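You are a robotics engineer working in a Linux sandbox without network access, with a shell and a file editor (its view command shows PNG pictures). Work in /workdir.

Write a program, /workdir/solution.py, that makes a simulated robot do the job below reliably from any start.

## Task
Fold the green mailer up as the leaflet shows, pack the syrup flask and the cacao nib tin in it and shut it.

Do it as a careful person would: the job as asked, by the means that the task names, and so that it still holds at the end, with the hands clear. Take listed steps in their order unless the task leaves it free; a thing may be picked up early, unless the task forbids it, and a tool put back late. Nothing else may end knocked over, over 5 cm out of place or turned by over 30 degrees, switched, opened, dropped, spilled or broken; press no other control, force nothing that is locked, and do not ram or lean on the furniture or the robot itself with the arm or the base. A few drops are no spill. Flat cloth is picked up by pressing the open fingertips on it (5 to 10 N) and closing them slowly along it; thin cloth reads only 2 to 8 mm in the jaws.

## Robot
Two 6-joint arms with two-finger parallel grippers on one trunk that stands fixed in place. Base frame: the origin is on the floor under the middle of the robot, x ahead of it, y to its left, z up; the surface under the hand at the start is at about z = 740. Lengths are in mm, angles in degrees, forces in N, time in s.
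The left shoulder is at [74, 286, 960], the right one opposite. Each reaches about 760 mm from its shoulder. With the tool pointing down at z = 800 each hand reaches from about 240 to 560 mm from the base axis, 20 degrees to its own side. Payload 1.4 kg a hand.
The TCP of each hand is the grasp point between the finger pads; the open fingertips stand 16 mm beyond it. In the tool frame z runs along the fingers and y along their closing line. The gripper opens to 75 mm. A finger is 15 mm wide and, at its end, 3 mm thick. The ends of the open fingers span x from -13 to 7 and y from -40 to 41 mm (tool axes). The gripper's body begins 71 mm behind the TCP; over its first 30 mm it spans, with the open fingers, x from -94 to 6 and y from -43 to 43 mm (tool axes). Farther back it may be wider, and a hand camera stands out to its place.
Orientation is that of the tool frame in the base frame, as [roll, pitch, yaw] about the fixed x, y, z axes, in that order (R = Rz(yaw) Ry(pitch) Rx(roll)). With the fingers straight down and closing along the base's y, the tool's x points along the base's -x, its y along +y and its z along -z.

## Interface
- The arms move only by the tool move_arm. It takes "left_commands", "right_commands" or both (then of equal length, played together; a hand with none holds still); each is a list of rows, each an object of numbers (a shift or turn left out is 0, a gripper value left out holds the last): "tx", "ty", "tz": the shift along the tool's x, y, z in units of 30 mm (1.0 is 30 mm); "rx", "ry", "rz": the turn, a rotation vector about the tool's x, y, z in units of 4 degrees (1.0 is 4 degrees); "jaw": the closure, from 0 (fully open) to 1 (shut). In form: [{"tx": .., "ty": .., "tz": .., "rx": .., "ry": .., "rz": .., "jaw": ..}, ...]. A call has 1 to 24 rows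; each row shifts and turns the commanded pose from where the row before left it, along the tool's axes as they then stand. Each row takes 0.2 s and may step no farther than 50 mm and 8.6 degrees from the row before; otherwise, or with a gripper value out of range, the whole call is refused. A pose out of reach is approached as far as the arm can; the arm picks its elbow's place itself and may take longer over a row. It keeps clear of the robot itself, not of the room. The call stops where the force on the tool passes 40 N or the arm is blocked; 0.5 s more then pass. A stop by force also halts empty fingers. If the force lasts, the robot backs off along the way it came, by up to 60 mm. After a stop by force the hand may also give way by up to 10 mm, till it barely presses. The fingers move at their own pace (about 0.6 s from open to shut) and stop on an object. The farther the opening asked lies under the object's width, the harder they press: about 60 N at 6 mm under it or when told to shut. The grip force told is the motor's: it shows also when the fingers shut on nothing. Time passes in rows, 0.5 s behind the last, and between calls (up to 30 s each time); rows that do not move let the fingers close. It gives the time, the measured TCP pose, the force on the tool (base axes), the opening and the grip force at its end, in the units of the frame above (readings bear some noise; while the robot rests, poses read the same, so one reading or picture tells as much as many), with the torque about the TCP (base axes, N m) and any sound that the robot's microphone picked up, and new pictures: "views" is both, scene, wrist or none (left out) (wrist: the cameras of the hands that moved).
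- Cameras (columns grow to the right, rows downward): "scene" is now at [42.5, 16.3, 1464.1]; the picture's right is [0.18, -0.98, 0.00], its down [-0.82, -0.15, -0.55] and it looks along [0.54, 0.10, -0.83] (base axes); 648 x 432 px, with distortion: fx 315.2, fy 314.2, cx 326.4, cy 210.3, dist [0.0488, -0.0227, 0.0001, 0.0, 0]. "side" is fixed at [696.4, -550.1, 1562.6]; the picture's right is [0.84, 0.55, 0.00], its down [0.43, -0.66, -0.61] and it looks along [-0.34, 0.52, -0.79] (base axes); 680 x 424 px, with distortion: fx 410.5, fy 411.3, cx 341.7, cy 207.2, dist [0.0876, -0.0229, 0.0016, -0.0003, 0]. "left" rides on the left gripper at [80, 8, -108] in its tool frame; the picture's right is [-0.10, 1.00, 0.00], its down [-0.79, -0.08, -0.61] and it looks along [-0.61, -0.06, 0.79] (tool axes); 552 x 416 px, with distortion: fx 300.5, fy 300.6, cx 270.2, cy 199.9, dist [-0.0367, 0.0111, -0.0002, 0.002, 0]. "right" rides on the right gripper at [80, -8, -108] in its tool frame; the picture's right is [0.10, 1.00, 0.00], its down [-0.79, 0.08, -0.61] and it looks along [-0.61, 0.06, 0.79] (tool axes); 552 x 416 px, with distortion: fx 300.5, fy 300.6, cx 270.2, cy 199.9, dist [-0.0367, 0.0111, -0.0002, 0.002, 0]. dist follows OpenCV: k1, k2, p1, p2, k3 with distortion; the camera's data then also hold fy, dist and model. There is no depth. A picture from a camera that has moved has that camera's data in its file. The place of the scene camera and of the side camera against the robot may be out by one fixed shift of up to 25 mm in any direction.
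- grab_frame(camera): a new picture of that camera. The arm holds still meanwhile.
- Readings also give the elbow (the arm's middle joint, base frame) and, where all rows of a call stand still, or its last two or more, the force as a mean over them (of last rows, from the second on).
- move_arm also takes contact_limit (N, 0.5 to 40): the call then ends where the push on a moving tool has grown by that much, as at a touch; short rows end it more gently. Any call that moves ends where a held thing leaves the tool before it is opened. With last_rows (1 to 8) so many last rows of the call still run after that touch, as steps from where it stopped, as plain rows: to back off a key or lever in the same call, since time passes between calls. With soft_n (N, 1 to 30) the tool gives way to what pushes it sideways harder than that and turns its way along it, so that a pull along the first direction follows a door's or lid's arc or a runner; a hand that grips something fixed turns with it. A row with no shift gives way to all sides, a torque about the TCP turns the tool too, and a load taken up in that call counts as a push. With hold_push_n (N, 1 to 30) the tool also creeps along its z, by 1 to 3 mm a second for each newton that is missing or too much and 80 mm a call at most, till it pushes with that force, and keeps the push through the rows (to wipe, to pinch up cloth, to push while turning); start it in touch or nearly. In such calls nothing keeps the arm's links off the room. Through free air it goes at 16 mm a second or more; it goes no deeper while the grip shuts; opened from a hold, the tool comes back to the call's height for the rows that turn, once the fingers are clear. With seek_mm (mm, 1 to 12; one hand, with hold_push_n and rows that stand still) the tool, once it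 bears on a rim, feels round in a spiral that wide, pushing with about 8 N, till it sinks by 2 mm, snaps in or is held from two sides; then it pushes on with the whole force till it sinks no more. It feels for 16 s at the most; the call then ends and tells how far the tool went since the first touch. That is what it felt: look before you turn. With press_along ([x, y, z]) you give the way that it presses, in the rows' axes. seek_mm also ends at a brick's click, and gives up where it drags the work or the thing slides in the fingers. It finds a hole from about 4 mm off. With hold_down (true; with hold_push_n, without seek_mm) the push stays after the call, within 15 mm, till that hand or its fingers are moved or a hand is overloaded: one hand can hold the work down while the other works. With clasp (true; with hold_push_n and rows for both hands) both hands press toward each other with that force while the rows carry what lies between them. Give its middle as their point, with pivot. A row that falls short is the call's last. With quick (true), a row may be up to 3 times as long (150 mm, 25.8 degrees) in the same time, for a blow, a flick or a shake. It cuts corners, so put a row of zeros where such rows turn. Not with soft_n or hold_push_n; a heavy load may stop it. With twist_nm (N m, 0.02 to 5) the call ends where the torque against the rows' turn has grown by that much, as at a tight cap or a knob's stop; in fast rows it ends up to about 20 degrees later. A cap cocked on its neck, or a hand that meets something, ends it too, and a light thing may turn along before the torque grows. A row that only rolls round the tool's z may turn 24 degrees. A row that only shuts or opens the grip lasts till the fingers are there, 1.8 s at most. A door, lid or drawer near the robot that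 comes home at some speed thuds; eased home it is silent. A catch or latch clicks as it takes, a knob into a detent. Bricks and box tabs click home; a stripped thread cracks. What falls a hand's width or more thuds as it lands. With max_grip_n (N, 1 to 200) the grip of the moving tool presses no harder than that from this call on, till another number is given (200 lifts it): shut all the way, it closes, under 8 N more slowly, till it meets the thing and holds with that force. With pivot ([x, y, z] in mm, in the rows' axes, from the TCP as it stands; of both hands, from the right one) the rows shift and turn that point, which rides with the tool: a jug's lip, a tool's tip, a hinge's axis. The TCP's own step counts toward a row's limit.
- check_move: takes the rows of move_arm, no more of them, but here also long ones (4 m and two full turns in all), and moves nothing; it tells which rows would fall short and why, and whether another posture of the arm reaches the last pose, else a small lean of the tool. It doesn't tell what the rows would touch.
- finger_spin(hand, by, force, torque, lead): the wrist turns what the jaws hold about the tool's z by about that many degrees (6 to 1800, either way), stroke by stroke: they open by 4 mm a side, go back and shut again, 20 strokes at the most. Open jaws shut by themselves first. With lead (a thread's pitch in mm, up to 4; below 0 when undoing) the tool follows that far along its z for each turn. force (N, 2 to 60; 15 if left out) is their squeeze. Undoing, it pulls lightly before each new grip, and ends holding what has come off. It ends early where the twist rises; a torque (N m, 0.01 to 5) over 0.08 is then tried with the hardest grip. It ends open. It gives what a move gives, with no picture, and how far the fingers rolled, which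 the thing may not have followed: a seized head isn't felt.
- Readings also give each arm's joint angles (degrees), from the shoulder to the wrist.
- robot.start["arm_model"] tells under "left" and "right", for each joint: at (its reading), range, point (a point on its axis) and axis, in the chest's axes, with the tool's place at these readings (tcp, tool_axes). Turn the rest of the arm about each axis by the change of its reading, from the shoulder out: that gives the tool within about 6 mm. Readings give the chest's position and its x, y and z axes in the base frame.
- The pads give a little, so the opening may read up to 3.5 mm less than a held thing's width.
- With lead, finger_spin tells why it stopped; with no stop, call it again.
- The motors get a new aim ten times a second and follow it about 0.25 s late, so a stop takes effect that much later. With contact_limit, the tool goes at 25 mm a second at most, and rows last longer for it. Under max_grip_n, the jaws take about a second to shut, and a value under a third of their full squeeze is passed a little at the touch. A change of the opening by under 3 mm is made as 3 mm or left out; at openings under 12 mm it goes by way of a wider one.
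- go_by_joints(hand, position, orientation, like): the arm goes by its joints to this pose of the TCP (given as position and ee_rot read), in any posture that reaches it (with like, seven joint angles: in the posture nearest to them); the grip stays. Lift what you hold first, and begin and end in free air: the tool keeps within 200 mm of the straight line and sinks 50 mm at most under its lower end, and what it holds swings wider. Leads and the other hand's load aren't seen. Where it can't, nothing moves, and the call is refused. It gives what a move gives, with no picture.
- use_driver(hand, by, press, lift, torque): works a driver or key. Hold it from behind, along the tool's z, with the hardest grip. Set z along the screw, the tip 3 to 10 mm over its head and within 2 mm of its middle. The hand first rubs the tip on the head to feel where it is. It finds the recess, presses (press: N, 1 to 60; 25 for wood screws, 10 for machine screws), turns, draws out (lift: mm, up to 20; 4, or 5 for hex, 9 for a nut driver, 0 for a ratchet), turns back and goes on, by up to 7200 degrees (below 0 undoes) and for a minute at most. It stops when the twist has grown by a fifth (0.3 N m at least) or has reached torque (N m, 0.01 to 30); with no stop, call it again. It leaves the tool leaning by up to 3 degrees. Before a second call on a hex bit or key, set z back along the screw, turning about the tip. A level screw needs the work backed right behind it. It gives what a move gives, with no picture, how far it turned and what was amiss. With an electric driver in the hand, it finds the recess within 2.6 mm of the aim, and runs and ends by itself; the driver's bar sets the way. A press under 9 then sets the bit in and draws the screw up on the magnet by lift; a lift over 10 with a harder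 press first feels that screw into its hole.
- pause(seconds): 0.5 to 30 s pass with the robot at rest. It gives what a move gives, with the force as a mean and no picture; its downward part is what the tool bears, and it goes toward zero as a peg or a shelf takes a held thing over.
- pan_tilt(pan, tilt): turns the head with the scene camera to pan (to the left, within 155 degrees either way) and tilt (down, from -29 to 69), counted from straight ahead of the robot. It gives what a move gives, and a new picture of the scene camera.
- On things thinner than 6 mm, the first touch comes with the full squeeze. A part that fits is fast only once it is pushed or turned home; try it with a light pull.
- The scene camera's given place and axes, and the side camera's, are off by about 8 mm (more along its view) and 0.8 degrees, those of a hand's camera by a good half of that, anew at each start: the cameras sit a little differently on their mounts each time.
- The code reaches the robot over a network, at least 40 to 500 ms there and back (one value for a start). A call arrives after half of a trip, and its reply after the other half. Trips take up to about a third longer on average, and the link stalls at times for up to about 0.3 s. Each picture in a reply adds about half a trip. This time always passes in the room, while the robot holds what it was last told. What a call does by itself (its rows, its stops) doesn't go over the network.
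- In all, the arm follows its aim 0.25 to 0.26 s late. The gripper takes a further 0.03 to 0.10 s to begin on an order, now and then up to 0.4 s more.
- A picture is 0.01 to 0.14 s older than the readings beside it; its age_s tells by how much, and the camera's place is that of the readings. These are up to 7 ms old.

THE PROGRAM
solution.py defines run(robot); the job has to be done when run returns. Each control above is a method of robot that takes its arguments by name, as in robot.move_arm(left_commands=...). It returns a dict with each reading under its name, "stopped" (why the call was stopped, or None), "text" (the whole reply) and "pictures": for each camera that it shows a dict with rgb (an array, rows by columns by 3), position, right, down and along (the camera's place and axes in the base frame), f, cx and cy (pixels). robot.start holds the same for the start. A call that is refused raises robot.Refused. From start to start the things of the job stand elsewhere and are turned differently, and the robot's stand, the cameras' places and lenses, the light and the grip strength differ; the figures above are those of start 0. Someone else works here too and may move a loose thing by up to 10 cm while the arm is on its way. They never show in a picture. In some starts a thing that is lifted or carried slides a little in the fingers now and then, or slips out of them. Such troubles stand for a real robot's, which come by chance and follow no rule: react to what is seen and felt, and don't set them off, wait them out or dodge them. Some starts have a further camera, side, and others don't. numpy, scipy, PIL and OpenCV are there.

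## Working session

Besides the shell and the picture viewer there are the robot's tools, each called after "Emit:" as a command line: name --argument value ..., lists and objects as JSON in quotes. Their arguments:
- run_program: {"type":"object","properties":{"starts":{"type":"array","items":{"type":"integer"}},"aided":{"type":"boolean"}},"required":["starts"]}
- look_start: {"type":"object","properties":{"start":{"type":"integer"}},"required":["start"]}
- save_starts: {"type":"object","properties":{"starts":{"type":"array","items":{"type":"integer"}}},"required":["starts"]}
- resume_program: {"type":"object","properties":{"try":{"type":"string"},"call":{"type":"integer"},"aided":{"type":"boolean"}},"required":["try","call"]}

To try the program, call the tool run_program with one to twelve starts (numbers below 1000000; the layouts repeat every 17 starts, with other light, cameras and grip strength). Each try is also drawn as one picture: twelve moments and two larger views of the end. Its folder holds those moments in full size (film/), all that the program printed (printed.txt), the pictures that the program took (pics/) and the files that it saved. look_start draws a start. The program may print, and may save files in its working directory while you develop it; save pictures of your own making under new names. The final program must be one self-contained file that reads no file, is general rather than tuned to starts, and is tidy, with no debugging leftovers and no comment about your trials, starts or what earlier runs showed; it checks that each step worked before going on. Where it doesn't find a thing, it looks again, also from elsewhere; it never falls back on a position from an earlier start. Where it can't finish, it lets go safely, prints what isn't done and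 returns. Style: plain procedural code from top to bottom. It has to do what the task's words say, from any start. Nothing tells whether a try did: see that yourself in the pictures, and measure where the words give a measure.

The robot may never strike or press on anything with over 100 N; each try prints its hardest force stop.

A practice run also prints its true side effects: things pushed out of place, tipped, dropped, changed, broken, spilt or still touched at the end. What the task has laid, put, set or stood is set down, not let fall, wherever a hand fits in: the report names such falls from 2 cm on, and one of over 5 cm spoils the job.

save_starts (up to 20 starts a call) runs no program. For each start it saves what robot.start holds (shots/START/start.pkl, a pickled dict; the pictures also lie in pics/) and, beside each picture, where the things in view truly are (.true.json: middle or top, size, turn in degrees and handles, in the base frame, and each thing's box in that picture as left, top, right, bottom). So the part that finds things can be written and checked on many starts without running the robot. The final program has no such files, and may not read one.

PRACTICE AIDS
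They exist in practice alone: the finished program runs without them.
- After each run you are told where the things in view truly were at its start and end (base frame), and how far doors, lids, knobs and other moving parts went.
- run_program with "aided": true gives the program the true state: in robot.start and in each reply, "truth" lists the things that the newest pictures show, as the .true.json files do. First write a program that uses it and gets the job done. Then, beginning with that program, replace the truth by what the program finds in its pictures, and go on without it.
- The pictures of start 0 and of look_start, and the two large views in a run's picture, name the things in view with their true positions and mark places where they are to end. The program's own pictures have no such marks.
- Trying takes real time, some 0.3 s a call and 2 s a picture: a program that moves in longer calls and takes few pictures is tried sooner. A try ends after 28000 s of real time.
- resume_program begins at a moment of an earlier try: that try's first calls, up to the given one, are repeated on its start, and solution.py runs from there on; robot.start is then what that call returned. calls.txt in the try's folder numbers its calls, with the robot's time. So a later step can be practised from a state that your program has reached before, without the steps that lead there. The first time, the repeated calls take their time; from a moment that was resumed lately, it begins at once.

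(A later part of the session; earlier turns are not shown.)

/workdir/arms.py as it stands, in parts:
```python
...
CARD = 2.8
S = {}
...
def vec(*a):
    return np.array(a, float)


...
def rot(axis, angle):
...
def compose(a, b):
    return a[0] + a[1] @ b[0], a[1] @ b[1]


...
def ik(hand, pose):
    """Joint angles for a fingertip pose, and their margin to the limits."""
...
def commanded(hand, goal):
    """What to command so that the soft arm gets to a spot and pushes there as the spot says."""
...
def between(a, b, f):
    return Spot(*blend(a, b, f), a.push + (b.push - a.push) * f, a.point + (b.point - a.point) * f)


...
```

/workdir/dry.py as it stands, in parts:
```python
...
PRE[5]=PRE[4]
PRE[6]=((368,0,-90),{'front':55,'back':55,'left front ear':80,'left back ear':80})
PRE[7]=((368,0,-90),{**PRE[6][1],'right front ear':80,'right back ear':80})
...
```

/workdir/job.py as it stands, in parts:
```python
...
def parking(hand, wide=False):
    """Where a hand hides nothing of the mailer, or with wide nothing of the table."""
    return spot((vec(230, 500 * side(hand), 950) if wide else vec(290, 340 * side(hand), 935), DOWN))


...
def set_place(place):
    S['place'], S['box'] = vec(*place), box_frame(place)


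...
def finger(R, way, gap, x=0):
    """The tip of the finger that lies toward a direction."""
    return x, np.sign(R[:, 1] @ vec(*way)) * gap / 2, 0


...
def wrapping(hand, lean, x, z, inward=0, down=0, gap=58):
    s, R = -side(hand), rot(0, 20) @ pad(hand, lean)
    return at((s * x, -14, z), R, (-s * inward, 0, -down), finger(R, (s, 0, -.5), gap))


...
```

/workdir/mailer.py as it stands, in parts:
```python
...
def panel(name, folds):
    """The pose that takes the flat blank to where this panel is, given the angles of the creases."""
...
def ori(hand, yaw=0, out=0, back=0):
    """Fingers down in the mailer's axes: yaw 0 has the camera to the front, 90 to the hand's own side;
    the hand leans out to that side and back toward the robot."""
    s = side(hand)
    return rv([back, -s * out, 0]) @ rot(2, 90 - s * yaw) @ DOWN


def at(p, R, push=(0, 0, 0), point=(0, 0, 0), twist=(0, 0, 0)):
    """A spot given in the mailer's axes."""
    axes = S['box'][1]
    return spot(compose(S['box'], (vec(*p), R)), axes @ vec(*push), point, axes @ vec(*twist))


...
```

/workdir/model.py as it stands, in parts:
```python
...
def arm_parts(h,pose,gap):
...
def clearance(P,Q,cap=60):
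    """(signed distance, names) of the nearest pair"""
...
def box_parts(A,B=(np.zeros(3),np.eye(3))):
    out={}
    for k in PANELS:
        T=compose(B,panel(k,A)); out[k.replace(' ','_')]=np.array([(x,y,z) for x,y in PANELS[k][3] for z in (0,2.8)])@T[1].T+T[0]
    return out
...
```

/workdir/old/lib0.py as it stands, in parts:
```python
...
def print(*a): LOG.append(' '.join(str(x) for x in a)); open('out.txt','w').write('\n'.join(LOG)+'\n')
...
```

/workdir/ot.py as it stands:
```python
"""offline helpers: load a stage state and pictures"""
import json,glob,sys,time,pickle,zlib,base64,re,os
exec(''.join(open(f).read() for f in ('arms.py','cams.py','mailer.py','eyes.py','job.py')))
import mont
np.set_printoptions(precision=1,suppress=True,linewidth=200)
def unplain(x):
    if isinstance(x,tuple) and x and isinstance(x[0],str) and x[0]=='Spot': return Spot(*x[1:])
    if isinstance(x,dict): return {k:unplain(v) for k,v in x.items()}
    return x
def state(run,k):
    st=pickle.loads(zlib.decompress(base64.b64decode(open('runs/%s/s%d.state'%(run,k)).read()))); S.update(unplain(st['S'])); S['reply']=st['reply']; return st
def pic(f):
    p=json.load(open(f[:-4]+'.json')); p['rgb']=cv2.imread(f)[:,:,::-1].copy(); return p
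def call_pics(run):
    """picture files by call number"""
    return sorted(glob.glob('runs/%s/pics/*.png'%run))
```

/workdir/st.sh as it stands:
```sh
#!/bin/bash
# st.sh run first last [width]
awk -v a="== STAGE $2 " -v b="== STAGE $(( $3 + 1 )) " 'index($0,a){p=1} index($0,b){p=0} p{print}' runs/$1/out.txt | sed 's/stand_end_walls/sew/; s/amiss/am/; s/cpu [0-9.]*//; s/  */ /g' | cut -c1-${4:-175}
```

```bash
cd /workdir && cat > /tmp/t2.py <<'E'
exec(open('ot.py').read())
import model
from model import arm_parts,clearance
PL=model.PLATE
def show(h,a,b,n):
    for f in np.linspace(0,1,n+1)[1:]:
        g=between(a,b,f); c=commanded(h,g); P=arm_parts(h,c,20); q,m=ik(h,c)
        print(np.int32(c[0]),np.int32(q),int(m),clearance({k:v for k,v in P.items() if k!='upper'},{'':PL},80),clearance({k:v for k,v in P.items() if k in('cam','body','motor')},{'u':P['upper']},80))
state('049_start102',8)
set_place((360,4,-92.3))
show('right',parking('right'),wrapping('right',55,250,110,gap=20),9)
show('right',wrapping('right',55,250,110,gap=20),wrapping('right',66,235,32,gap=20),3)
print(list(arm_parts('right',parking('right')[:2],20)))
E
python3 /tmp/t2.py; ./st.sh 049_start102 8 8 400 | grep -E "SHORT" | head -2; grep -n "^209 \|^208 \|^210 " runs/049_start102/calls.txt
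```

```text
[ 290 -331  924] [ -8   2 111  66  86  -8] 21 (80, '', '') (67.7, 'cam', 'u')
[ 295 -319  913] [-10   2 113  63  80 -10] 24 (80, '', '') (69.0, 'cam', 'u')
[ 300 -307  904] [-11   3 116  60  73 -12] 27 (80, '', '') (70.3, 'cam', 'u')
[ 304 -295  894] [-12   4 118  56  67 -15] 31 (80, '', '') (71.8, 'cam', 'u')
[ 309 -283  885] [-14   5 120  53  61 -17] 34 (80, '', '') (73.7, 'cam', 'u')
[ 314 -272  876] [-15   8 122  49  54 -19] 38 (69.5, 'cam', '') (76.6, 'cam', 'u')
[ 318 -260  867] [-16  10 124  46  48 -21] 41 (52.5, 'cam', '') (80, '', '')
[ 322 -249  858] [-16  14 125  42  42 -23] 40 (40.8, 'cam', '') (80, '', '')
[ 327 -238  850] [-16  18 126  39  35 -25] 33 (38.1, 'cam', '') (80, '', '')
[ 325 -233  824] [-17  25 126  35  32 -29] 30 (37.8, 'cam', '') (80, '', '')
[ 324 -227  799] [-17  33 125  33  29 -32] 27 (39.3, 'cam', '') (80, '', '')
[ 323 -223  774] [-17  42 122  33  26 -37] 24 (41.1, 'cam', '') (80, '', '')
['f+1.0', 'f+1.1', 'f+1.2', 'f+1.3', 'f+1.4', 'f-1.0', 'f-1.1', 'f-1.2', 'f-1.3', 'f-1.4', 'body', 'motor', 'cam', 'rod', 'j5', 'l45b', 'j4', 'l45', 'fore', 'elbow', 'upper']
209 t409 roll_wall:555 r(278 14 140) lag(-43 -28 -108) F(0 0 0) o20 | !! SHORT right hand out of reach, approached as far as the arm can: row 7 (row 7: the arm would meet the robot's body; short by 17.0 mm and 6.0 degrees)
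212 t410 withdraw:832 r(275 13 143) lag(-3 -1 2) F(1 0 1) o20 | !! SHORT right hand out of reach, approached as far as the arm can: row 1 (row 1: the arm would meet the robot's body; short by 6.0 mm and 3.0 degrees)
208:208 406.3 s grab_frame
209:209 409.3 s move_arm
210:210 409.3 s grab_frame
```

```bash
cd /workdir && ./st.sh 049_start129 12 14 250 | cut -c1-260 | grep -v "withdraw:8[0-9]* [lr]" | head -60
```

```text
== STAGE 12 fold_wings call 279 t 575.7 real 2037
280 SURVEY fold_wings:732 (381 -5 -86) true (361 -11 741 -88 0) am 0.01 Lwin 0/0 Rwin 1/0 | 
281 t582 crease_wings:698 l(-174 53 166) lag(2 3 0) F(1 0 0) o49 r(174 54 165) lag(-2 1 1) F(0 -3 0) o52 | 
282 t584 crease_wings:699 l(-117 57 131) lag(-1 0 -2) F(-2 -1 1) o49 r(121 57 130) lag(-3 -2 -1) F(0 0 0) o52 | 
283 t585 crease_wings:700 l(-117 56 129) lag(-1 1 -1) F(-1 0 2) o2 r(120 55 128) lag(-2 0 1) F(1 0 2) o2 | box=(364 -11 742 -87 0) syrup=(369 -23 754 -88 0) cacao=(368 -14 775 -88 0) lid=1
284 t590 crease_wings:706 l(-70 24 130) lag(4 0 -2) F(-3 0 0) o2 r(110 33 128) lag(-3 -1 0) F(0 0 1) o2 | box=(371 -8 742 -89 0) syrup=(375 -20 754 -91 0) cacao=(375 -11 775 -90 0) Lwin=114 Rwin=46
285 t594 crease_wings:706 l(-101 28 129) lag(1 -2 -1) F(0 1 0) o2 r(68 25 131) lag(-2 -1 -2) F(1 0 0) o2 | box=(372 -7 742 -90 0) syrup=(377 -19 755 -92 0) cacao=(376 -10 776 -91 0) Lwin=60 Rwin=116
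286 t597 crease_wings:706 l(-102 27 129) lag(2 -2 0) F(0 0 0) o2 r(103 28 129) lag(-3 -3 -1) F(1 0 0) o2 | box=(373 -8 742 -90 0) syrup=(377 -20 754 -91 0) cacao=(377 -10 775 -90 0) Rwin=62
287 t598 crease_wings:707 l(-100 26 128) lag(0 -1 0) F(1 0 0) o30 r(102 26 128) lag(-2 -1 1) F(-1 0 0) o30 | box=(373 -8 741 -90 0) Lwin=58 Rwin=58
288 t599 crease_wings:708 l(-120 -9 161) lag(-2 -4 -2) F(1 2 0) o30 r(124 -10 161) lag(-2 -2 -2) F(-2 2 0) o30 | 
289 SURVEY fold_wings:735 (389 -2 -88) true (373 -8 741 -90 0) am 0.00 Lwin 61/58 Rwin 61/58 | 
290 t606 squeeze_wings:722 l(-151 18 132) lag(1 2 0) F(-1 0 1) o54 r(151 19 132) lag(-1 1 1) F(-1 -2 0) o54 | 
291 t608 squeeze_wings:723 l(-113 19 131) lag(1 0 1) F(0 0 0) o54 r(115 21 130) lag(-3 -1 2) F(1 2 0) o54 | 
292 t610 squeeze_wings:724 l(-67 12 138) lag(-7 4 -5) F(-2 -1 0) o54 r(69 11 135) lag(5 5 -2) F(1 0 0) o54 | box=(373 -8 742 -90 0) Lwin=114 lid=-3 Rwin=110
293 t613 squeeze_wings:725 l(-46 49 135) lag(5 4 -3) F(-4 -2 2) o7 r(48 50 135) lag(-7 3 -3) F(4 -2 1) o7 | box=(373 -8 742 -89 0) syrup=(378 -20 754 -91 0) Lwin=172 lid=0 Rwin=172
294 t616 squeeze_wings:727 l(-79 15 130) lag(-1 1 2) F(0 0 1) o54 r(81 16 129) lag(-1 0 3) F(0 1 -1) o54 | box=(376 -7 741 -89 0) syrup=(380 -19 754 -91 0) cacao=(380 -10 775 -90 0) Lwin=105 Rwin=99
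295 t617 squeeze_wings:728 l(-170 16 133) lag(0 2 0) F(1 -2 0) o54 r(171 17 132) lag(-1 1 0) F(-2 -2 0) o54 | Lwin=93 Rwin=93
296 SURVEY fold_wings:739 (395 0 -88) true (376 -7 741 -89 0) am 0.01 Lwin 97/93 Rwin 96/93 | 
297 t622 park:21 l(-344 -92 196) lag(0 0 -1) F(1 1 1) o54 r(337 -117 193) lag(-1 -1 2) F(-1 -2 -1) o54 | 
== RESULT 12 fold_wings True | box=(376 -7 741 -89 0) syrup=(380 -19 754 -91 0) cacao=(380 -10 775 -90 0) Rlin=89 Rtop=91 Rbe=90 Lfe=90 Lwal=90 Ltop=92 Llin=88 front=89 Lbe=90 back=89 Lwin=93 Rfe=90 Rwal=90 lid=-1 Rwin=93
== STAGE 13 crease_tuck call 297 t 622.2 real 2252
298 SURVEY crease_tuck:752 (394 -1 -88) true (376 -7 741 -89 0) am 0.01 tuck -2/0 | 
299 t627 crease_tuck:753 r(117 46 262) lag(-50 10 7) F(2 -3 -2) o50 | !! SHORT right hand out of reach, approached as far as the arm can: row 14 (row 14: joint 4 at its end (1 is at the shoulder); short by 22.0 mm and 6.0 degrees)
 WITHDRAW a place is out of reach
301 
308 SURVEY crease_tuck:752 (394 -1 -88) true (376 -7 741 -89 0) am 0.01 tuck -2/0 | 
309 t636 crease_tuck:753 r(128 36 283) lag(-61 21 -14) F(1 0 -1) o50 | !! SHORT right hand out of reach, approached as far as the arm can: row 1 (row 1: joint 4 at its end (1 is at the shoulder); short by 10.0 mm and 2.0 degrees)
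 WITHDRAW a place is out of reach
311 
318 SURVEY crease_tuck:752 (394 -1 -88) true (376 -7 741 -89 0) am 0.01 tuck -2/0 | 
319 t646 crease_tuck:753 r(71 49 263) lag(-4 7 6) F(1 -3 -2) o50 | 
320 t647 crease_tuck:754 r(41 56 212) lag(-1 1 2) F(0 1 0) o50 | 
321 t649 crease_tuck:755 r(41 55 210) lag(-1 1 4) F(1 1 0) o2 | box=(377 -7 741 -90 0) tuck=3
322 t653 crease_tuck:756 r(39 140 155) lag(1 -2 -9) F(2 -3 8) o2 | box=(402 -5 773 -89 35) syrup=(433 -17 767 -89 35) cacao=(445 -8 784 -89 35) front=91 lid=3 tuck=117
323 t656 crease_tuck:758 r(38 33 198) lag(2 -5 1) F(-1 2 2) o2 | box=(388 -5 742 -89 0) syrup=(417 -17 754 -89 0) cacao=(417 -8 775 -89 0) back=90 tuck=59
324 t657 crease_tuck:759 r(40 30 193) lag(0 -2 5) F(1 1 0) o40 | box=(388 -5 741 -89 0) syrup=(418 -17 754 -89 0) lid=1
325 t659 crease_tuck:760 r(189 -12 219) lag(3 1 3) F(-1 1 1) o40 | 
326 SURVEY crease_tuck:762 (405 2 -88) true (388 -5 741 -89 0) am 0.09 tuck 64/59 | 
== RESULT 13 crease_tuck True | box=(388 -5 741 -89 0) syrup=(418 -17 754 -89 0) cacao=(417 -8 775 -89 0) Rlin=89 Rtop=91 Rbe=90 Lfe=90 Lwal=90 Ltop=92 Llin=88 front=91 Lbe=90 back=90 Lwin=93 Rfe=90 Rwal=90 lid=1 Rwin=93 tuck=59
== STAGE 14 shut_lid call 326 t 658.6 real 2382
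327 SURVEY shut_lid:808 (405 2 -88) true (388 -5 741 -89 0) am 0.05 tuck 64/59 | 
328 t666 tuck_in:773 r(-2 15 222) lag(-1 -1 -1) F(0 1 1) o68 | 
329 t668 tuck_in:775 r(-2 5 174) lag(-1 -6 3) F(2 -2 2) o68 | syrup=(417 -17 754 -89 0) lid=10 tuck=93
330 t669 tuck_in:776 r(-2 9 158) lag(-1 -3 1) F(2 -2 5) o68 | lid=12 tuck=122
331 t670 tuck_in:777 r(-3 7 148) lag(0 -1 9) F(0 1 3) o46 | box=(389 -4 741 -89 0) syrup=(418 -16 754 -89 0) cacao=(417 -7 775 -89 0) lid=8 tuck=128
332 t671 tuck_in:777 r(-3 8 151) lag(0 -3 16) F(0 -1 0) o46 | box=(388 -5 741 -89 0) syrup=(417 -17 754 -89 0) cacao=(416 -8 775 -89 0) lid=5 tuck=125
333 t672 tuck_in:777 r(-2 9 153) lag(-1 -4 21) F(0 0 0) o46 | syrup=(417 -18 754 -89 0) cacao=(416 -9 775 -89 0)
334 t673 tuck_in:777 r(-1 9 155) lag(-2 -4 23) F(0 3 0) o46 | box=(388 -6 741 -89 0) syrup=(416 -19 754 -89 0) cacao=(416 -10 775 -89 0) lid=3 tuck=123
335 t675 tuck_in:778 r(-3 -5 143) lag(0 -7 2) F(1 2 3) o46 | lid=13 tuck=127
336 t676 tuck_in:778 r(-5 -18 127) lag(2 -12 3) F(0 2 5) o46 | lid=27
337 t677 tuck_in:778 r(-6 -29 109) lag(4 -18 4) F(0 3 4) o46 | lid=40
338 t678 tuck_in:778 r(-6 -44 93) lag(7 -13 5) F(-1 2 2) o46 | box=(379 -6 741 -89 0) syrup=(408 -18 754 -89 0) cacao=(408 -9 775 -89 0) lid=53
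339 t680 tuck_in:778 r(-7 -45 90) lag(10 -12 -7) F(1 -1 1) o46 | box=(380 -5 741 -89 0) syrup=(409 -17 754 -90 0) cacao=(408 -8 775 -89 0) !! stopped in row 1 (right hand): the held thing left the tool; the commanded pose is now the measured one
 WITHDRAW stopped in row 1 (right hand): the held thing left the tool; the commanded pose is now the measured one
341 
346 t689 RESEAT right (-1 0 3) (-1 1 0) (0 0 0) (0 0 0) None
347 t690 RESEAT left (0 0 0) (0 0 0) (0 0 0) (0 0 0) None
350 t697 view_from:41 l(-114 -119 211) lag(1 -1 -1) F(-2 -3 0) o54 | 
352 t700 park:21 l(-506 -153 211) lag(1 -1 -1) F(1 -1 0) o54 | 
353 t705 view_from:41 r(108 -130 211) lag(-2 0 -1) F(2 -3 -1) o46 | 
```

```bash
cd /workdir && ./st.sh 049_start102 8 8 200 | awk '$1>=198 && $1<=222' | cut -c1-190
```

```text
198 t394 sew:461 l(-76 5 69) lag(4 -4 -1) F(-2 -1 10) o74 roll 1.6/0.0 | box=(356 -1 742 -93 0)
199 t395 sew:467 l(-75 5 64) lag(3 -9 1) F(0 2 12) o45 roll 0.8/0.0 | box=(356 -2 741 -93 0) Lfe=81 back=76 front=76
200 SURVEY sew:468 (359 4 -92) true (356 -2 741 -93 0) am 0.00 back 76/76 front 75/76 | 
201 t398 sew:467 l(-75 8 61) lag(3 -11 1) F(-3 1 16) o32 roll 2.0/0.9 | back=78 front=83
202 SURVEY sew:468 (359 4 -92) true (356 -2 741 -93 0) am 0.00 back 79/78 front 82/83 | 
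203 t400 sew:467 l(-77 4 52) lag(5 -8 7) F(-2 1 16) o20 roll -1.8/-2.6 | box=(334 -10 746 -102 3) Rfe=88 Rbe=86 Lbe=57 Lwal=3 Lfe=70 back=88 front=92
204 SURVEY sew:468 (340 -1 -100) true (334 -10 746 -102 3) am 0.01 back 89/88 front 91/92 | 
205 t403 sew:467 l(-81 3 50) lag(9 -8 10) F(-3 2 14) o25 roll -3.7/-4.1 | box=(321 -16 752 -106 6) Lbe=53 Lwal=6 Lfe=67 front=90
206 SURVEY sew:468 (331 -3 -103) true (321 -16 752 -106 6) am 0.02 back 87/87 front 89/90 | 
207 t406 sew:467 l(-81 2 50) lag(9 -8 11) F(-4 1 12) o27 roll -4.3/-5.5 | box=(312 -19 753 -109 7) Rbe=84 Lbe=51 Lfe=65
208 SURVEY sew:468 (323 -5 -106) true (312 -19 753 -109 7) am 0.03 back 87/87 front 88/90 | 
209 t409 roll_wall:555 r(278 14 140) lag(-43 -28 -108) F(0 0 0) o20 | !! SHORT right hand out of reach, approached as far as the arm can: row 7 (row 7: the arm would meet the robot's body; s
211 
212 t410 withdraw:832 r(275 13 143) lag(-3 -1 2) F(1 0 1) o20 | !! SHORT right hand out of reach, approached as far as the arm can: row 1 (row 1: the arm would meet the robot's body; short b
213 t412 withdraw:832 l(-80 4 59) lag(-1 1 -6) F(1 1 1) o28 | box=(311 -19 744 -109 2) Lbe=46 Lwal=2 back=86 front=70
214 t413 withdraw:833 l(-119 -4 109) lag(-2 3 2) F(0 0 0) o28 | box=(311 -19 741 -109 0) Lbe=61 Lwal=0 back=64
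215 t414 withdraw:834 l(-120 -1 162) lag(-1 1 3) F(1 0 -1) o28 | Rwal=53
216 t418 withdraw:836 l(-320 -125 194) lag(-3 0 1) F(0 1 0) o28 | Rfe=86 Rbe=78
217 t419 withdraw:832 r(273 13 146) lag(-1 -1 -2) F(2 1 0) o20 | 
218 t420 withdraw:833 r(304 15 209) lag(1 -2 -2) F(0 -1 -1) o20 | 
219 t421 withdraw:834 r(305 15 209) lag(1 -2 -2) F(0 1 0) o20 | 
220 t423 withdraw:836 r(332 63 199) lag(-1 -3 -4) F(2 0 0) o20 | 
221 t424 RESEAT right (2 -2 3) (-1 0 0) (1 -1 -1) (0 0 0) None
```

```bash
cd /workdir && ./st.sh 049_start122 14 14 200 | grep -vE "view_from|park:|withdraw:" | cut -c1-190 | head -30; ./st.sh 049_start129 14 14 200 | grep -E "SURVEY" | cut -c1-190; grep -h SIDE runs/049*/out.txt
```

```text
== STAGE 14 shut_lid call 273 t 685.0 real 2415
274 SURVEY shut_lid:808 (394 0 -90) true (392 2 741 -89 0) am 0.03 tuck 59/58 | 
275 t692 tuck_in:773 r(-2 14 222) lag(-1 0 -2) F(0 0 0) o68 | 
276 t694 tuck_in:775 r(-2 5 178) lag(-1 -6 -1) F(0 -1 2) o68 | cacao=(420 6 775 -89 0) lid=9 tuck=90
277 t696 tuck_in:776 r(-1 9 161) lag(-2 -3 -1) F(1 -1 4) o68 | syrup=(420 24 754 91 0) tuck=116
278 t698 tuck_in:777 r(-3 8 159) lag(0 -3 -1) F(1 1 3) o46 | syrup=(421 24 754 91 0) tuck=121
279 t699 tuck_in:778 r(-3 -9 146) lag(0 -2 -1) F(0 3 5) o46 | syrup=(420 24 754 91 0) lid=19
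280 t701 tuck_in:778 r(-2 -24 130) lag(-1 -2 -2) F(0 3 3) o46 | lid=32
281 t702 tuck_in:778 r(-4 -33 113) lag(1 -4 -5) F(1 1 5) o46 | lid=44
282 t704 tuck_in:778 r(-4 -43 91) lag(1 -2 -1) F(2 -1 4) o47 | box=(392 2 741 -90 0) lid=60 tuck=117
283 t705 tuck_in:778 r(-3 -46 77) lag(1 1 0) F(-1 1 2) o46 | box=(392 2 741 -89 0) cacao=(420 7 775 -89 0) lid=68
284 t708 tuck_in:786 r(3 -16 82) lag(-6 10 12) F(0 1 2) o53 | box=(389 1 741 -89 0) syrup=(417 23 754 91 0) cacao=(417 6 775 -89 0) lid=82 tuck=97
285 t710 tuck_in:787 r(5 -16 80) lag(-8 7 10) F(0 -1 2) o66 | box=(387 0 741 -89 0) syrup=(416 22 754 91 0) cacao=(416 5 775 -89 0) lid=84
286 t713 shut_lid:813 r(0 -19 74) lag(-3 -3 -5) F(3 1 15) o66 | box=(384 0 741 -89 0) syrup=(412 22 754 91 0) cacao=(412 5 775 -89 0) lid=91 tuck=88
287 t715 shut_lid:816 r(-1 -28 145) lag(-2 6 5) F(0 -1 -2) o66 | 
289 SURVEY shut_lid:818 (385 -1 -90) true (384 0 741 -89 0) am 0.01 | 
290 t724 lid_from_side:793 l(-192 7 129) lag(2 3 1) F(0 0 1) o75 | 
292 SIDE (104 48) true 91 88 place (382 -6 -90) am 0.03
== RESULT 14 shut_lid False | box=(384 0 741 -89 0) syrup=(412 22 754 91 0) cacao=(412 5 775 -89 0) Llin=89 Ltop=91 Lwal=90 Lbe=90 Lfe=90 Lwin=94 back=91 front=89 Rwal=90 Rbe=90 lid=91 Rfe=9
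300 SURVEY shut_lid:805 (385 -1 -90) true (384 0 741 -89 0) am 0.37 | 
 WITHDRAW the mailer is not seen as expected
302 
312 SURVEY shut_lid:805 (385 -1 -90) true (384 0 741 -89 0) am 0.37 | 
 WITHDRAW the mailer is not seen as expected
314 
324 SURVEY shut_lid:805 (385 -1 -90) true (384 0 741 -89 0) am 0.37 | 
 WITHDRAW the mailer is not seen as expected
326 
 WITHDRAW the mailer is not seen as expected
330 
327 SURVEY shut_lid:808 (405 2 -88) true (388 -5 741 -89 0) am 0.05 tuck 64/59 | 
355 SURVEY shut_lid:808 (405 2 -88) true (381 -55 741 -75 0) am 0.55 tuck 64/74 | 
367 SURVEY shut_lid:808 (405 2 -88) true (381 -55 741 -75 0) am 0.56 tuck 64/74 | 
379 SURVEY shut_lid:808 (405 2 -88) true (381 -55 741 -75 0) am 0.55 tuck 64/74 | 
309   SIDE (96 108) true 91 88 place (371 -4 -90) amiss 0.02
331   SIDE (96 70) true 91 88 place (377 -2 -89) amiss 0.02
356   SIDE (104 68) true 91 88 place (382 3 -90) amiss 0.04
292   SIDE (104 48) true 91 88 place (382 -6 -90) amiss 0.03
334   SIDE (98 101) true 91 88 place (392 -5 -88) amiss 0.03
301   SIDE (104 64) true 91 88 place (375 -2 -89) amiss 0.03
```

```bash
cd /workdir && for s in 102 111 113 121 122 124 129 130; do echo -n "$s: "; ./st.sh 049_start$s 5 8 400 | grep -v "^==" | awk '/sew:459/{exit} {if(match($0,/Lbe=[0-9]+/)) printf "%s@%s ", substr($0,RSTART+4,RLENGTH-4), ($2=="SURVEY"?"S":substr($3,1,4) substr($3,index($3,":")+1))}'; echo; done; ./st.sh 049_start102 5 5 170 | sed -n 4,12p; ./st.sh 049_start111 5 5 170 | sed -n 5,9p
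```

```text
102: 102@swee374 155@swee375 79@swee376 76@swee374 
111: 100@swee374 158@swee375 162@swee375 87@swee376 84@hold347 81@swee374 84@draw438 
113: 103@swee374 157@swee375 80@swee376 
121: 105@swee374 158@swee375 81@swee376 
122: 98@swee374 148@swee375 153@swee375 82@swee376 75@swee374 78@draw438 
124: 99@swee374 151@swee375 157@swee375 83@swee376 81@hold347 76@swee374 78@draw438 
129: 103@swee374 156@swee375 80@swee376 
130: 103@swee374 152@swee375 78@swee376 
84 t182 hold:347 r(36 1 12) lag(2 -4 -9) F(1 0 22) o30 | 
85 t186 sweep_ear:372 l(-126 107 28) lag(0 -4 -1) F(-1 0 1) o0 | 
86 t189 sweep_ear:374 l(-90 39 41) lag(-1 -2 -1) F(-1 1 0) o0 | Lbe=102 back=59
87 t191 sweep_ear:375 l(-61 61 34) lag(2 -4 -3) F(-1 -3 1) o0 | Lbe=155 back=43
88 t194 sweep_ear:376 l(-198 21 77) lag(-2 -1 3) F(0 0 -1) o0 | Lbe=79
89 t196 sweep_ear:372 l(-126 -107 26) lag(0 4 1) F(0 1 0) o0 | 
90 t199 sweep_ear:374 l(-91 -37 41) lag(0 2 -2) F(-2 0 0) o0 | Rfe=1 Lfe=100 front=67
91 t201 sweep_ear:375 l(-59 -60 33) lag(0 3 -1) F(-1 1 0) o0 | Lfe=160 front=51
92 t204 sweep_ear:376 l(-198 -16 82) lag(-2 -4 -2) F(1 -2 0) o0 | Lfe=82 front=53
79 t199 sweep_ear:372 l(-125 103 29) lag(-1 0 -2) F(-1 -1 1) o0 | 
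80 t202 sweep_ear:374 l(-90 35 39) lag(-1 1 1) F(-1 0 -1) o0 | Lbe=100 back=62
81 t204 sweep_ear:375 l(-62 62 33) lag(3 -5 -1) F(-2 -1 1) o0 | Lbe=158 back=42
82 t206 sweep_ear:375 l(-59 63 33) lag(3 -11 -1) F(-1 1 0) o0 | Lbe=162
83 t209 sweep_ear:376 l(-200 18 76) lag(0 2 4) F(0 -1 -1) o0 | Lbe=87 back=46
```

```bash
cd /workdir && cat > /tmp/t3.py <<'E'
exec(open('ot.py').read())
import model
from model import arm_parts,clearance,box_parts
state('049_start102',6); set_place((372,0,-90))
def hol(x,out,back,y=-3,z=3,gap=30):
    s,R=1,ori('left',0,out,back)
    g=at((-s*(x+z*out/150),y,z),R,(0,0,0),finger(R,(-s,0,-.5),gap)); return arm_parts('left',(g.p-g.R@g.point,g.R),gap)
for x,out,back,y,gap in ((46,18,12,-3,30),(41,18,12,-3,30),(43,15,12,-3,30),(46,18,12,-3,20),(46,18,12,-8,30),(41,18,12,-6,24)):
    P=hol(x,out,back,y,gap=gap); o=[]
    for name,walls in (('left back ear',(44,62)),('left front ear',(54,68))):
      for w in walls:
        B=box_parts({'back':w,'front':w,'left back ear':82,'left front ear':84},S['box'])
        k=[n for n in B if n.replace('_',' ')==name][0]
        o.append((name[5],w,clearance(P,{k:B[k]},30)[:2]))
    print(x,out,back,y,gap,o)
E
python3 /tmp/t3.py; python3 dry.py 1 6:7 | grep -E "hands|cmd" | cut -c1-160
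```

```text
46 18 12 -3 30 [('b', 44, (0.1, 'f+1.4')), ('b', 62, (-0.2, 'f+1.4')), ('f', 54, (8.2, 'f+1.3')), ('f', 68, (0.6, 'f+1.4'))]
41 18 12 -3 30 [('b', 44, (4.8, 'f+1.3')), ('b', 62, (3.5, 'f+1.3')), ('f', 54, (10.2, 'f+1.3')), ('f', 68, (2.4, 'body'))]
43 15 12 -3 30 [('b', 44, (7.1, 'f+1.4')), ('b', 62, (6.3, 'f+1.4')), ('f', 54, (11.9, 'f+1.4')), ('f', 68, (4.1, 'body'))]
46 18 12 -3 20 [('b', 44, (0.1, 'f+1.4')), ('b', 62, (-0.2, 'f+1.4')), ('f', 54, (8.2, 'f+1.3')), ('f', 68, (0.6, 'f+1.4'))]
46 18 12 -8 30 [('b', 44, (0.7, 'f+1.3')), ('b', 62, (0.3, 'f+1.3')), ('f', 54, (4.4, 'f+1.3')), ('f', 68, (-2.8, 'f+1.4'))]
41 18 12 -6 24 [('b', 44, (4.9, 'f+1.3')), ('b', 62, (3.9, 'f+1.4')), ('f', 54, (8.3, 'f+1.3')), ('f', 68, (1.2, 'body'))]
22 t59 raise_door 416 r 12 | hands 10.7 body f+1.0 11 | boxl 1.2 f+1.3 left_back_ear 11 | boxr -1.9 f+1.1 right_lining 11
```

```bash
cd /workdir && for v in "43, 15, 12" "42, 17, 12"; do sed -i "s/x, out, back = ([0-9, ]*) if hand == 'left'/x, out, back = ($v) if hand == 'left'/" job.py; echo $v; python3 dry.py 1 6:7 | grep -E "hands|cmd" | cut -c1-160; done; sed -i "s/x, out, back = ([0-9, ]*) if hand == 'left'/x, out, back = (46, 18, 12) if hand == 'left'/" job.py; grep -h "hold:347 l" runs/049*/out.txt | cut -c1-90
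```

```text
43, 15, 12
22 t59 raise_door 416 r 12 | hands 2.4 body f+1.0 11 | boxr -1.9 f+1.1 right_lining 11
42, 17, 12
22 t59 raise_door 416 r 12 | hands 5.2 body f+1.0 11 | boxr -1.9 f+1.1 right_lining 11
98 t217 hold:347 l(-42 6 11) lag(-5 -9 -8) F(-1 1 21) o30 | 
113 t254 hold:347 l(-42 5 11) lag(-4 -8 -8) F(-1 2 21) o30 | 
93 t236 hold:347 l(-44 1 8) lag(-2 -5 -5) F(0 1 20) o29 | Lbe=84
108 t278 hold:347 l(-45 -1 7) lag(-2 -2 -4) F(-1 0 22) o29 | 
133 t309 hold:347 l(-47 -1 10) lag(1 -3 -7) F(-2 1 24) o30 | 
148 t348 hold:347 l(-48 -1 9) lag(1 -2 -6) F(-2 0 24) o30 | 
101 t236 hold:347 l(-46 2 9) lag(0 -6 -6) F(-2 0 21) o30 | 
115 t273 hold:347 l(-45 3 8) lag(-2 -6 -5) F(0 1 20) o30 | 
98 t266 hold:347 l(-47 0 9) lag(0 -3 -6) F(-1 1 21) o30 | 
113 t310 hold:347 l(-47 2 9) lag(0 -5 -6) F(0 1 20) o30 | 
112 t272 hold:347 l(-50 1 8) lag(4 -4 -5) F(0 0 21) o29 | Lbe=81
128 t314 hold:347 l(-50 -3 8) lag(3 -1 -5) F(-1 0 20) o29 | 
132 t287 hold:347 l(-48 -3 5) lag(2 -1 -2) F(0 2 20) o30 | 
147 t324 hold:347 l(-50 -2 4) lag(4 -1 -1) F(-1 0 21) o30 | 
107 t255 hold:347 l(-45 0 12) lag(-1 -3 -9) F(-2 1 24) o29 | 
122 t294 hold:347 l(-48 -1 11) lag(2 -2 -8) F(-1 1 22) o29 | 
```

```bash
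cd /workdir && grep -h "left the tool" runs/0*/out.txt | cut -c1-120 | head -5; cat > sc.py <<'E'
import re,sys,glob
for f in sorted(sum([glob.glob('runs/%s_start*/out.txt'%a) for a in sys.argv[1:]],[])):
    tr={}; o=[]; cur=None
    for l in open(f):
        if l.startswith('=='): st=l.split()[2]; continue
        for k,v in re.findall(r'\b([LR](?:wal|top|lin))=(-?\d+)',l.split('|')[-1]): tr[k]=int(v)
        m=re.search(r'scoop:(\d+) ([lr])\((-?\d+) (-?\d+) (-?\d+)\) lag\S+ \S+ \S+ F\((-?\d+) \S+ (-?\d+)\)',l)
        if m:
            H=m[2].upper(); a='/'.join(str(tr.get(H+p,0)) for p in('wal','top','lin'))
            if cur is None: cur=[]; o.append((st,m[2],cur))
            cur.append('%s,%s,F%s,%s[%s]'%(abs(int(m[3])),m[5],abs(int(m[6])),m[7],a))
        elif cur is not None:
            if 'WITHDRAW' in l: cur.append('FAIL')
            cur=None
    for st,h,c in o:
        if 'FAIL' in c or len(sys.argv)==2: print(f[5:8],f[14:-8],st,h,c[1],c[2],c[3],c[4],'FAIL'*('FAIL' in c))
E
python3 sc.py 049
```

```text
FAIL t 546.4 | r [ -8.9 -22.2  79.9] lag [0. 0. 0.] F [ 1.9 -0.6  2. ] o 47 | box(399,3,741,-89,t0) l=49 lwt=91 tf=137 s
274 t676 close_end_walls:432 l(-98 -10 11) lag(26 69 51) F(-1 1 0) o28 | box=(398 1 741 -105 0) Lfe=13 front=83 Rtop=76 
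339 t680 tuck_in:778 r(-7 -45 90) lag(10 -12 -7) F(1 -1 1) o46 | box=(380 -5 741 -89 0) syrup=(409 -17 754 -90 0) cacao=
  WITHDRAW stopped in row 1 (right hand): the held thing left the tool; the commanded pose is now the measured one
049 102 3 r 245,1,F1,6[0/0/0] 235,17,F3,-1[4/3/2] 246,1,F1,6[0/1/2] 220,2,F1,0[4/1/2] 
049 102 7 r 242,1,F1,7[2/-2/-2] 234,16,F2,-1[7/0/0] 247,2,F1,5[7/0/0] 216,2,F0,0[7/0/0] 
049 111 3 r 246,1,F1,7[0/0/0] 236,16,F2,-1[4/2/2] 247,2,F1,5[0/2/2] 223,3,F3,1[4/2/2] 
049 111 7 r 246,1,F1,6[2/-2/-2] 235,15,F3,-1[7/0/0] 246,2,F2,4[7/0/0] 219,4,F3,0[7/0/0] 
049 111 9 l 244,1,F1,6[0/0/0] 238,15,F3,2[4/2/2] 247,2,F1,6[0/2/2] 234,3,F12,5[0/0/0] FAIL
049 111 9 l 244,1,F1,7[0/0/0] 236,14,F2,-1[4/2/2] 246,2,F1,5[0/2/2] 220,3,F3,2[4/2/2] 
049 113 3 r 246,1,F0,6[0/0/0] 235,17,F2,-1[4/3/2] 247,2,F2,5[0/1/2] 236,4,F11,5[0/1/0] FAIL
049 113 3 r 246,1,F1,6[0/1/0] 236,15,F2,0[4/1/2] 247,2,F0,5[0/1/2] 223,3,F2,0[4/1/2] 
049 113 7 r 246,1,F2,6[2/-2/-2] 235,15,F3,0[7/0/0] 247,1,F2,6[7/0/0] 219,3,F2,1[7/0/0] 
049 113 9 l 244,1,F2,8[0/0/0] 240,13,F3,-1[4/2/2] 244,1,F1,3[0/2/2] 221,2,F1,1[4/2/2] 
049 121 3 r 244,1,F1,6[0/0/0] 235,15,F4,-1[3/2/2] 246,2,F0,4[0/2/2] 221,3,F1,0[4/2/2] 
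049 121 7 r 244,2,F1,5[2/-2/-2] 236,17,F2,0[6/0/0] 246,3,F0,5[6/0/0] 218,4,F2,0[6/0/0] 
049 121 9 l 245,1,F2,10[0/0/0] 239,11,F4,-2[3/2/2] 244,2,F2,9[0/0/2] 233,4,F12,6[0/0/0] FAIL
049 121 9 l 243,1,F1,9[0/0/0] 236,11,F3,0[3/0/0] 245,2,F3,9[0/0/0] 220,4,F3,2[4/2/2] 
049 122 3 r 246,1,F1,5[0/0/0] 235,16,F3,-1[4/2/2] 245,2,F1,2[0/2/2] 222,4,F2,1[4/2/2] 
049 122 7 r 244,1,F0,6[2/-2/-2] 235,14,F3,0[6/0/0] 245,2,F2,5[4/0/0] 220,4,F1,1[4/0/0] 
049 122 9 l 245,2,F2,6[0/0/0] 235,17,F4,0[4/3/2] 246,3,F0,2[0/1/2] 219,4,F1,0[4/1/2] 
049 124 3 r 245,1,F1,6[0/0/0] 236,16,F2,0[4/2/2] 246,2,F1,5[0/2/2] 220,3,F3,-1[4/2/2] 
049 124 7 r 246,1,F0,4[2/-2/-2] 236,18,F2,0[8/1/0] 246,2,F1,0[6/1/0] 218,3,F0,-2[6/1/0] 
049 124 9 l 247,1,F1,7[0/0/0] 234,16,F2,0[4/2/2] 248,2,F2,7[0/2/2] 232,4,F8,4[0/0/0] FAIL
049 124 9 l 246,1,F1,7[0/0/0] 236,17,F2,-1[4/3/2] 248,2,F1,3[0/1/2] 221,3,F1,-1[4/1/2] 
049 129 3 r 246,2,F1,7[0/0/0] 235,15,F3,-1[4/2/2] 248,1,F1,8[0/2/2] 233,3,F9,3[0/0/0] FAIL
049 129 3 r 245,1,F1,9[0/0/0] 235,14,F3,-1[4/2/2] 247,2,F0,6[0/2/2] 222,2,F3,3[4/2/2] 
049 129 7 r 246,2,F0,7[2/-1/-1] 234,16,F3,0[7/1/-1] 247,2,F2,6[7/1/-1] 218,1,F2,-1[7/1/-1] 
049 129 9 l 244,0,F1,6[0/0/0] 235,15,F2,-2[4/2/2] 247,1,F1,8[0/2/2] 221,2,F2,1[4/2/2] 
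049 130 3 r 246,1,F2,6[0/0/0] 235,15,F3,0[3/2/2] 247,2,F2,7[0/2/2] 222,4,F2,0[4/2/2] 
049 130 7 r 245,1,F1,7[2/-2/-2] 234,15,F3,0[6/0/0] 247,1,F2,7[6/0/0] 220,3,F2,1[6/0/0] 
049 130 9 l 244,1,F0,7[0/0/0] 237,15,F3,0[4/2/2] 244,2,F2,6[0/2/2] 218,3,F1,-1[4/2/2] 
```

```bash
cd /workdir && cat > /tmp/t4.py <<'E'
exec(open('ot.py').read())
state('049_start129',13)
def on_tuck(tilt, angle, out=0, back=0, down=0, moment=0, lean=28,bk=0):
    folds, tip_back = {'back': 90, 'lid': tilt / 10, 'tuck': angle}, rot(0, -tilt)
    grip = vec(40 + out / 2, 269.3 + out, CARD / 2), rot(0, -90) @ ori('right', 90, lean,bk)
    pose = compose((vec(0, 58, 0) - tip_back @ [0, 58, 0], tip_back), compose(panel('tuck', folds), grip))
    return at(*pose, (0, back, -down), twist=(moment, 0, 0))
for x in (365,375,385,395,405):
    set_place((x,0,-89))
    print(x,[(np.int32(ik('right',commanded('right',g))[0][3]),int(ik('right',commanded('right',g))[1])) for g in (on_tuck(0,0,55),on_tuck(0,0,45),on_tuck(0,0,45,bk=10),on_tuck(0,0,25,bk=5),on_tuck(0,0),on_tuck(12,20,0,.2,5,90),on_tuck(25,60,0,-.6,4.5,200),on_tuck(35,95,0,-.6,4.5,290),on_tuck(42,119,0,-1,4.5,350),on_tuck(0,58,45))])
E
python3 /tmp/t4.py; grep -h -E "SURVEY (fold_wings:732|crease_tuck|shut_lid:808)" runs/04[89]*/out.txt | awk '{printf "%s%s ", ($3~/732/?"\n":""), $4" "$5" "$6}'; echo; python3 dry.py 1 12:14 | grep -E "ik|plate|cmd|hands" | cut -c1-170
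```

```text
365 [(np.int32(85), 2), (np.int32(82), 5), (np.int32(65), 22), (np.int32(68), 19), (np.int32(70), 17), (np.int32(61), 26), (np.int32(19), 57), (np.int32(-30), 40), (np.int32(-68), 19), (np.int32(-10), 26)]
375 [(np.int32(87), 0), (np.int32(84), 3), (np.int32(66), 21), (np.int32(70), 17), (np.int32(72), 15), (np.int32(63), 24), (np.int32(19), 57), (np.int32(-29), 42), (np.int32(-67), 20), (np.int32(-10), 27)]
385 [(np.int32(89), -1), (np.int32(86), 1), (np.int32(68), 19), (np.int32(71), 16), (np.int32(74), 13), (np.int32(64), 23), (np.int32(20), 56), (np.int32(-29), 44), (np.int32(-65), 22), (np.int32(-11), 29)]
395 [(np.int32(92), -4), (np.int32(89), -1), (np.int32(69), 18), (np.int32(73), 14), (np.int32(76), 11), (np.int32(66), 21), (np.int32(20), 56), (np.int32(-28), 46), (np.int32(-64), 23), (np.int32(-12), 30)]
405 [(np.int32(97), -9), (np.int32(93), -5), (np.int32(71), 16), (np.int32(75), 12), (np.int32(79), 8), (np.int32(68), 19), (np.int32(21), 55), (np.int32(-27), 45), (np.int32(-62), 25), (np.int32(-12), 31)]
(395 -5 -89) (390 -4 -89) (397 0 -89) (387 -1 -89) (392 3 -92) (390 2 -92) 
(389 -3 -86) (393 1 -89) (388 -1 -90) (388 -1 -89) 
(365 1 -89) (392 0 -89) (389 -1 -89) (389 -1 -89) 
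(379 2 -89) (395 3 -90) (397 3 -89) (397 3 -89) 
(378 -6 -86) (393 -2 -90) (394 0 -90) (394 0 -90) 
(372 -10 -88) (398 -2 -88) (400 -1 -88) (400 -1 -88) 
(381 -5 -86) (394 -1 -88) (394 -1 -88) (394 -1 -88) (405 2 -88) (405 2 -88) (405 2 -88) (405 2 -88) (405 2 -88) 
(368 1 -88) (389 -2 -89) (386 -2 -89) (386 -2 -89) 
5 t16 crease_wings 718 lr 19 | hands 11.9 body j5 18 | cmd 7.3 body j5 18 | boxl -0.4 f+1.1 left_wing 18 | boxr -0.4 f-1.1 right_wing 18
16 t43 crease_tuck 768 r 15 | ik 5 r [ 25  34  47  82  64 -61] 14
17 t45 crease_tuck 769 r 4 | ik 9 r [ 26  33  51  78  65 -60] 0
```

```bash
cd /workdir && ./st.sh 049_start129 14 14 200 | awk '$1>=341 && $1<=346' | cut -c1-200; for f in runs/04[89]*/out.txt; do grep -E "tuck_in:[0-9]+ r" $f | awk -v f=${f:14:3} 'BEGIN{printf "%s ",f} {if(match($0,/ lid=-?[0-9]+/))L=substr($0,RSTART+5,RLENGTH-5); if(match($0,/tuck=[0-9]+/))T=substr($0,RSTART+5,RLENGTH-5); gsub(/\)/,"",$6); if(NR>1)printf "%s,%s[%s/%s] ",$5,$6,L,T} END{print ""}'; done | awk 'NF>1'
```

```text
341 
342 t681 withdraw:832 r(-10 -26 103) lag(0 0 0) F(1 -1 2) o46 | 
343 t683 withdraw:833 r(28 -39 155) lag(3 1 2) F(-1 1 0) o46 | box=(376 -14 741 -87 0) syrup=(403 -25 754 -88 0) cacao=(402 -16 775 -88 0) lid=33 tuck=89
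344 t684 withdraw:834 r(30 -42 159) lag(1 4 6) F(0 1 1) o46 | syrup=(403 -26 754 -88 0) tuck=83
345 t688 withdraw:836 r(336 -131 198) lag(1 1 -3) F(0 1 1) o46 | box=(381 -55 741 -75 0) syrup=(408 -56 754 -76 0) cacao=(406 -48 775 -76 0) lid=28 tuck=74
346 t689 RESEAT right (-1 0 3) (-1 1 0) (0 0 0) (0 0 0) None
105 0,171[9/95] 5,158[9/117] 5,151[9/126] 4,151[7/126] 4,153[5/123] 4,155[5/123] -10,146[15/121] -25,129[28/123] -35,110[42/123] -44,90[57/123] -47,74[67/121] -18,80[82/97] -15,78[85/95] 
109 0,173[11/93] 3,161[13/115] 2,154[8/123] 2,154[8/123] 1,154[8/123] 2,156[8/121] -12,147[17/121] -26,132[30/121] -36,112[44/123] -45,89[61/121] -46,76[70/121] -13,82[84/95] -14,79[86/95] 
110 2,176[9/89] 4,161[11/113] 0,156[11/117] -15,145[20/119] -28,130[32/119] -39,112[44/119] -43,90[61/119] -44,75[70/117] -11,82[82/97] -11,80[84/95] 
111 3,174[10/93] 5,161[12/115] 4,157[10/120] -13,146[18/122] -26,131[30/122] -36,113[43/122] -44,91[58/122] -47,75[70/122] -15,84[82/97] -13,80[84/95] 
113 5,181[10/85] 5,164[13/113] 4,162[13/116] 3,157[9/121] -12,145[20/121] -26,129[32/121] -36,110[44/121] -44,92[57/119] -46,75[67/119] -17,83[81/98] -15,80[84/96] 
121 4,176[10/95] 7,164[10/115] 7,162[10/118] 8,159[10/123] 9,151[4/134] 9,153[2/131] 9,154[2/131] 9,158[2/128] -6,148[12/128] -22,131[26/128] -33,113[40/128] -44,91[57/125] -48,76[68/125] -16,86[79/99] -14,83[82/97] 
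122 5,178[9/90] 9,161[9/116] 8,159[9/121] -9,146[19/121] -24,130[32/121] -33,113[44/121] -43,91[60/117] -46,77[68/117] -16,82[82/97] -16,80[84/97] 
124 3,174[8/92] 4,157[10/115] 5,158[10/115] 6,153[7/123] 6,154[7/123] 5,155[7/121] -8,147[17/121] -24,132[29/121] -39,110[47/121] -51,85[68/114] -52,70[76/114] -22,78[87/93] -20,74[89/90] 
129 5,174[10/93] 9,158[12/122] 7,148[8/128] 8,151[5/125] 9,153[5/125] 9,155[3/123] -5,143[13/127] -18,127[27/127] -29,109[40/127] -44,93[53/127] -45,90[53/127] 
130 5,177[9/91] 7,159[12/118] 6,151[8/128] 6,152[8/128] 7,155[5/125] 8,156[5/125] -7,146[15/125] -22,130[28/125] -36,109[44/123] -44,90[59/120] -48,76[67/120] -16,83[81/98] -15,80[84/95] 
```

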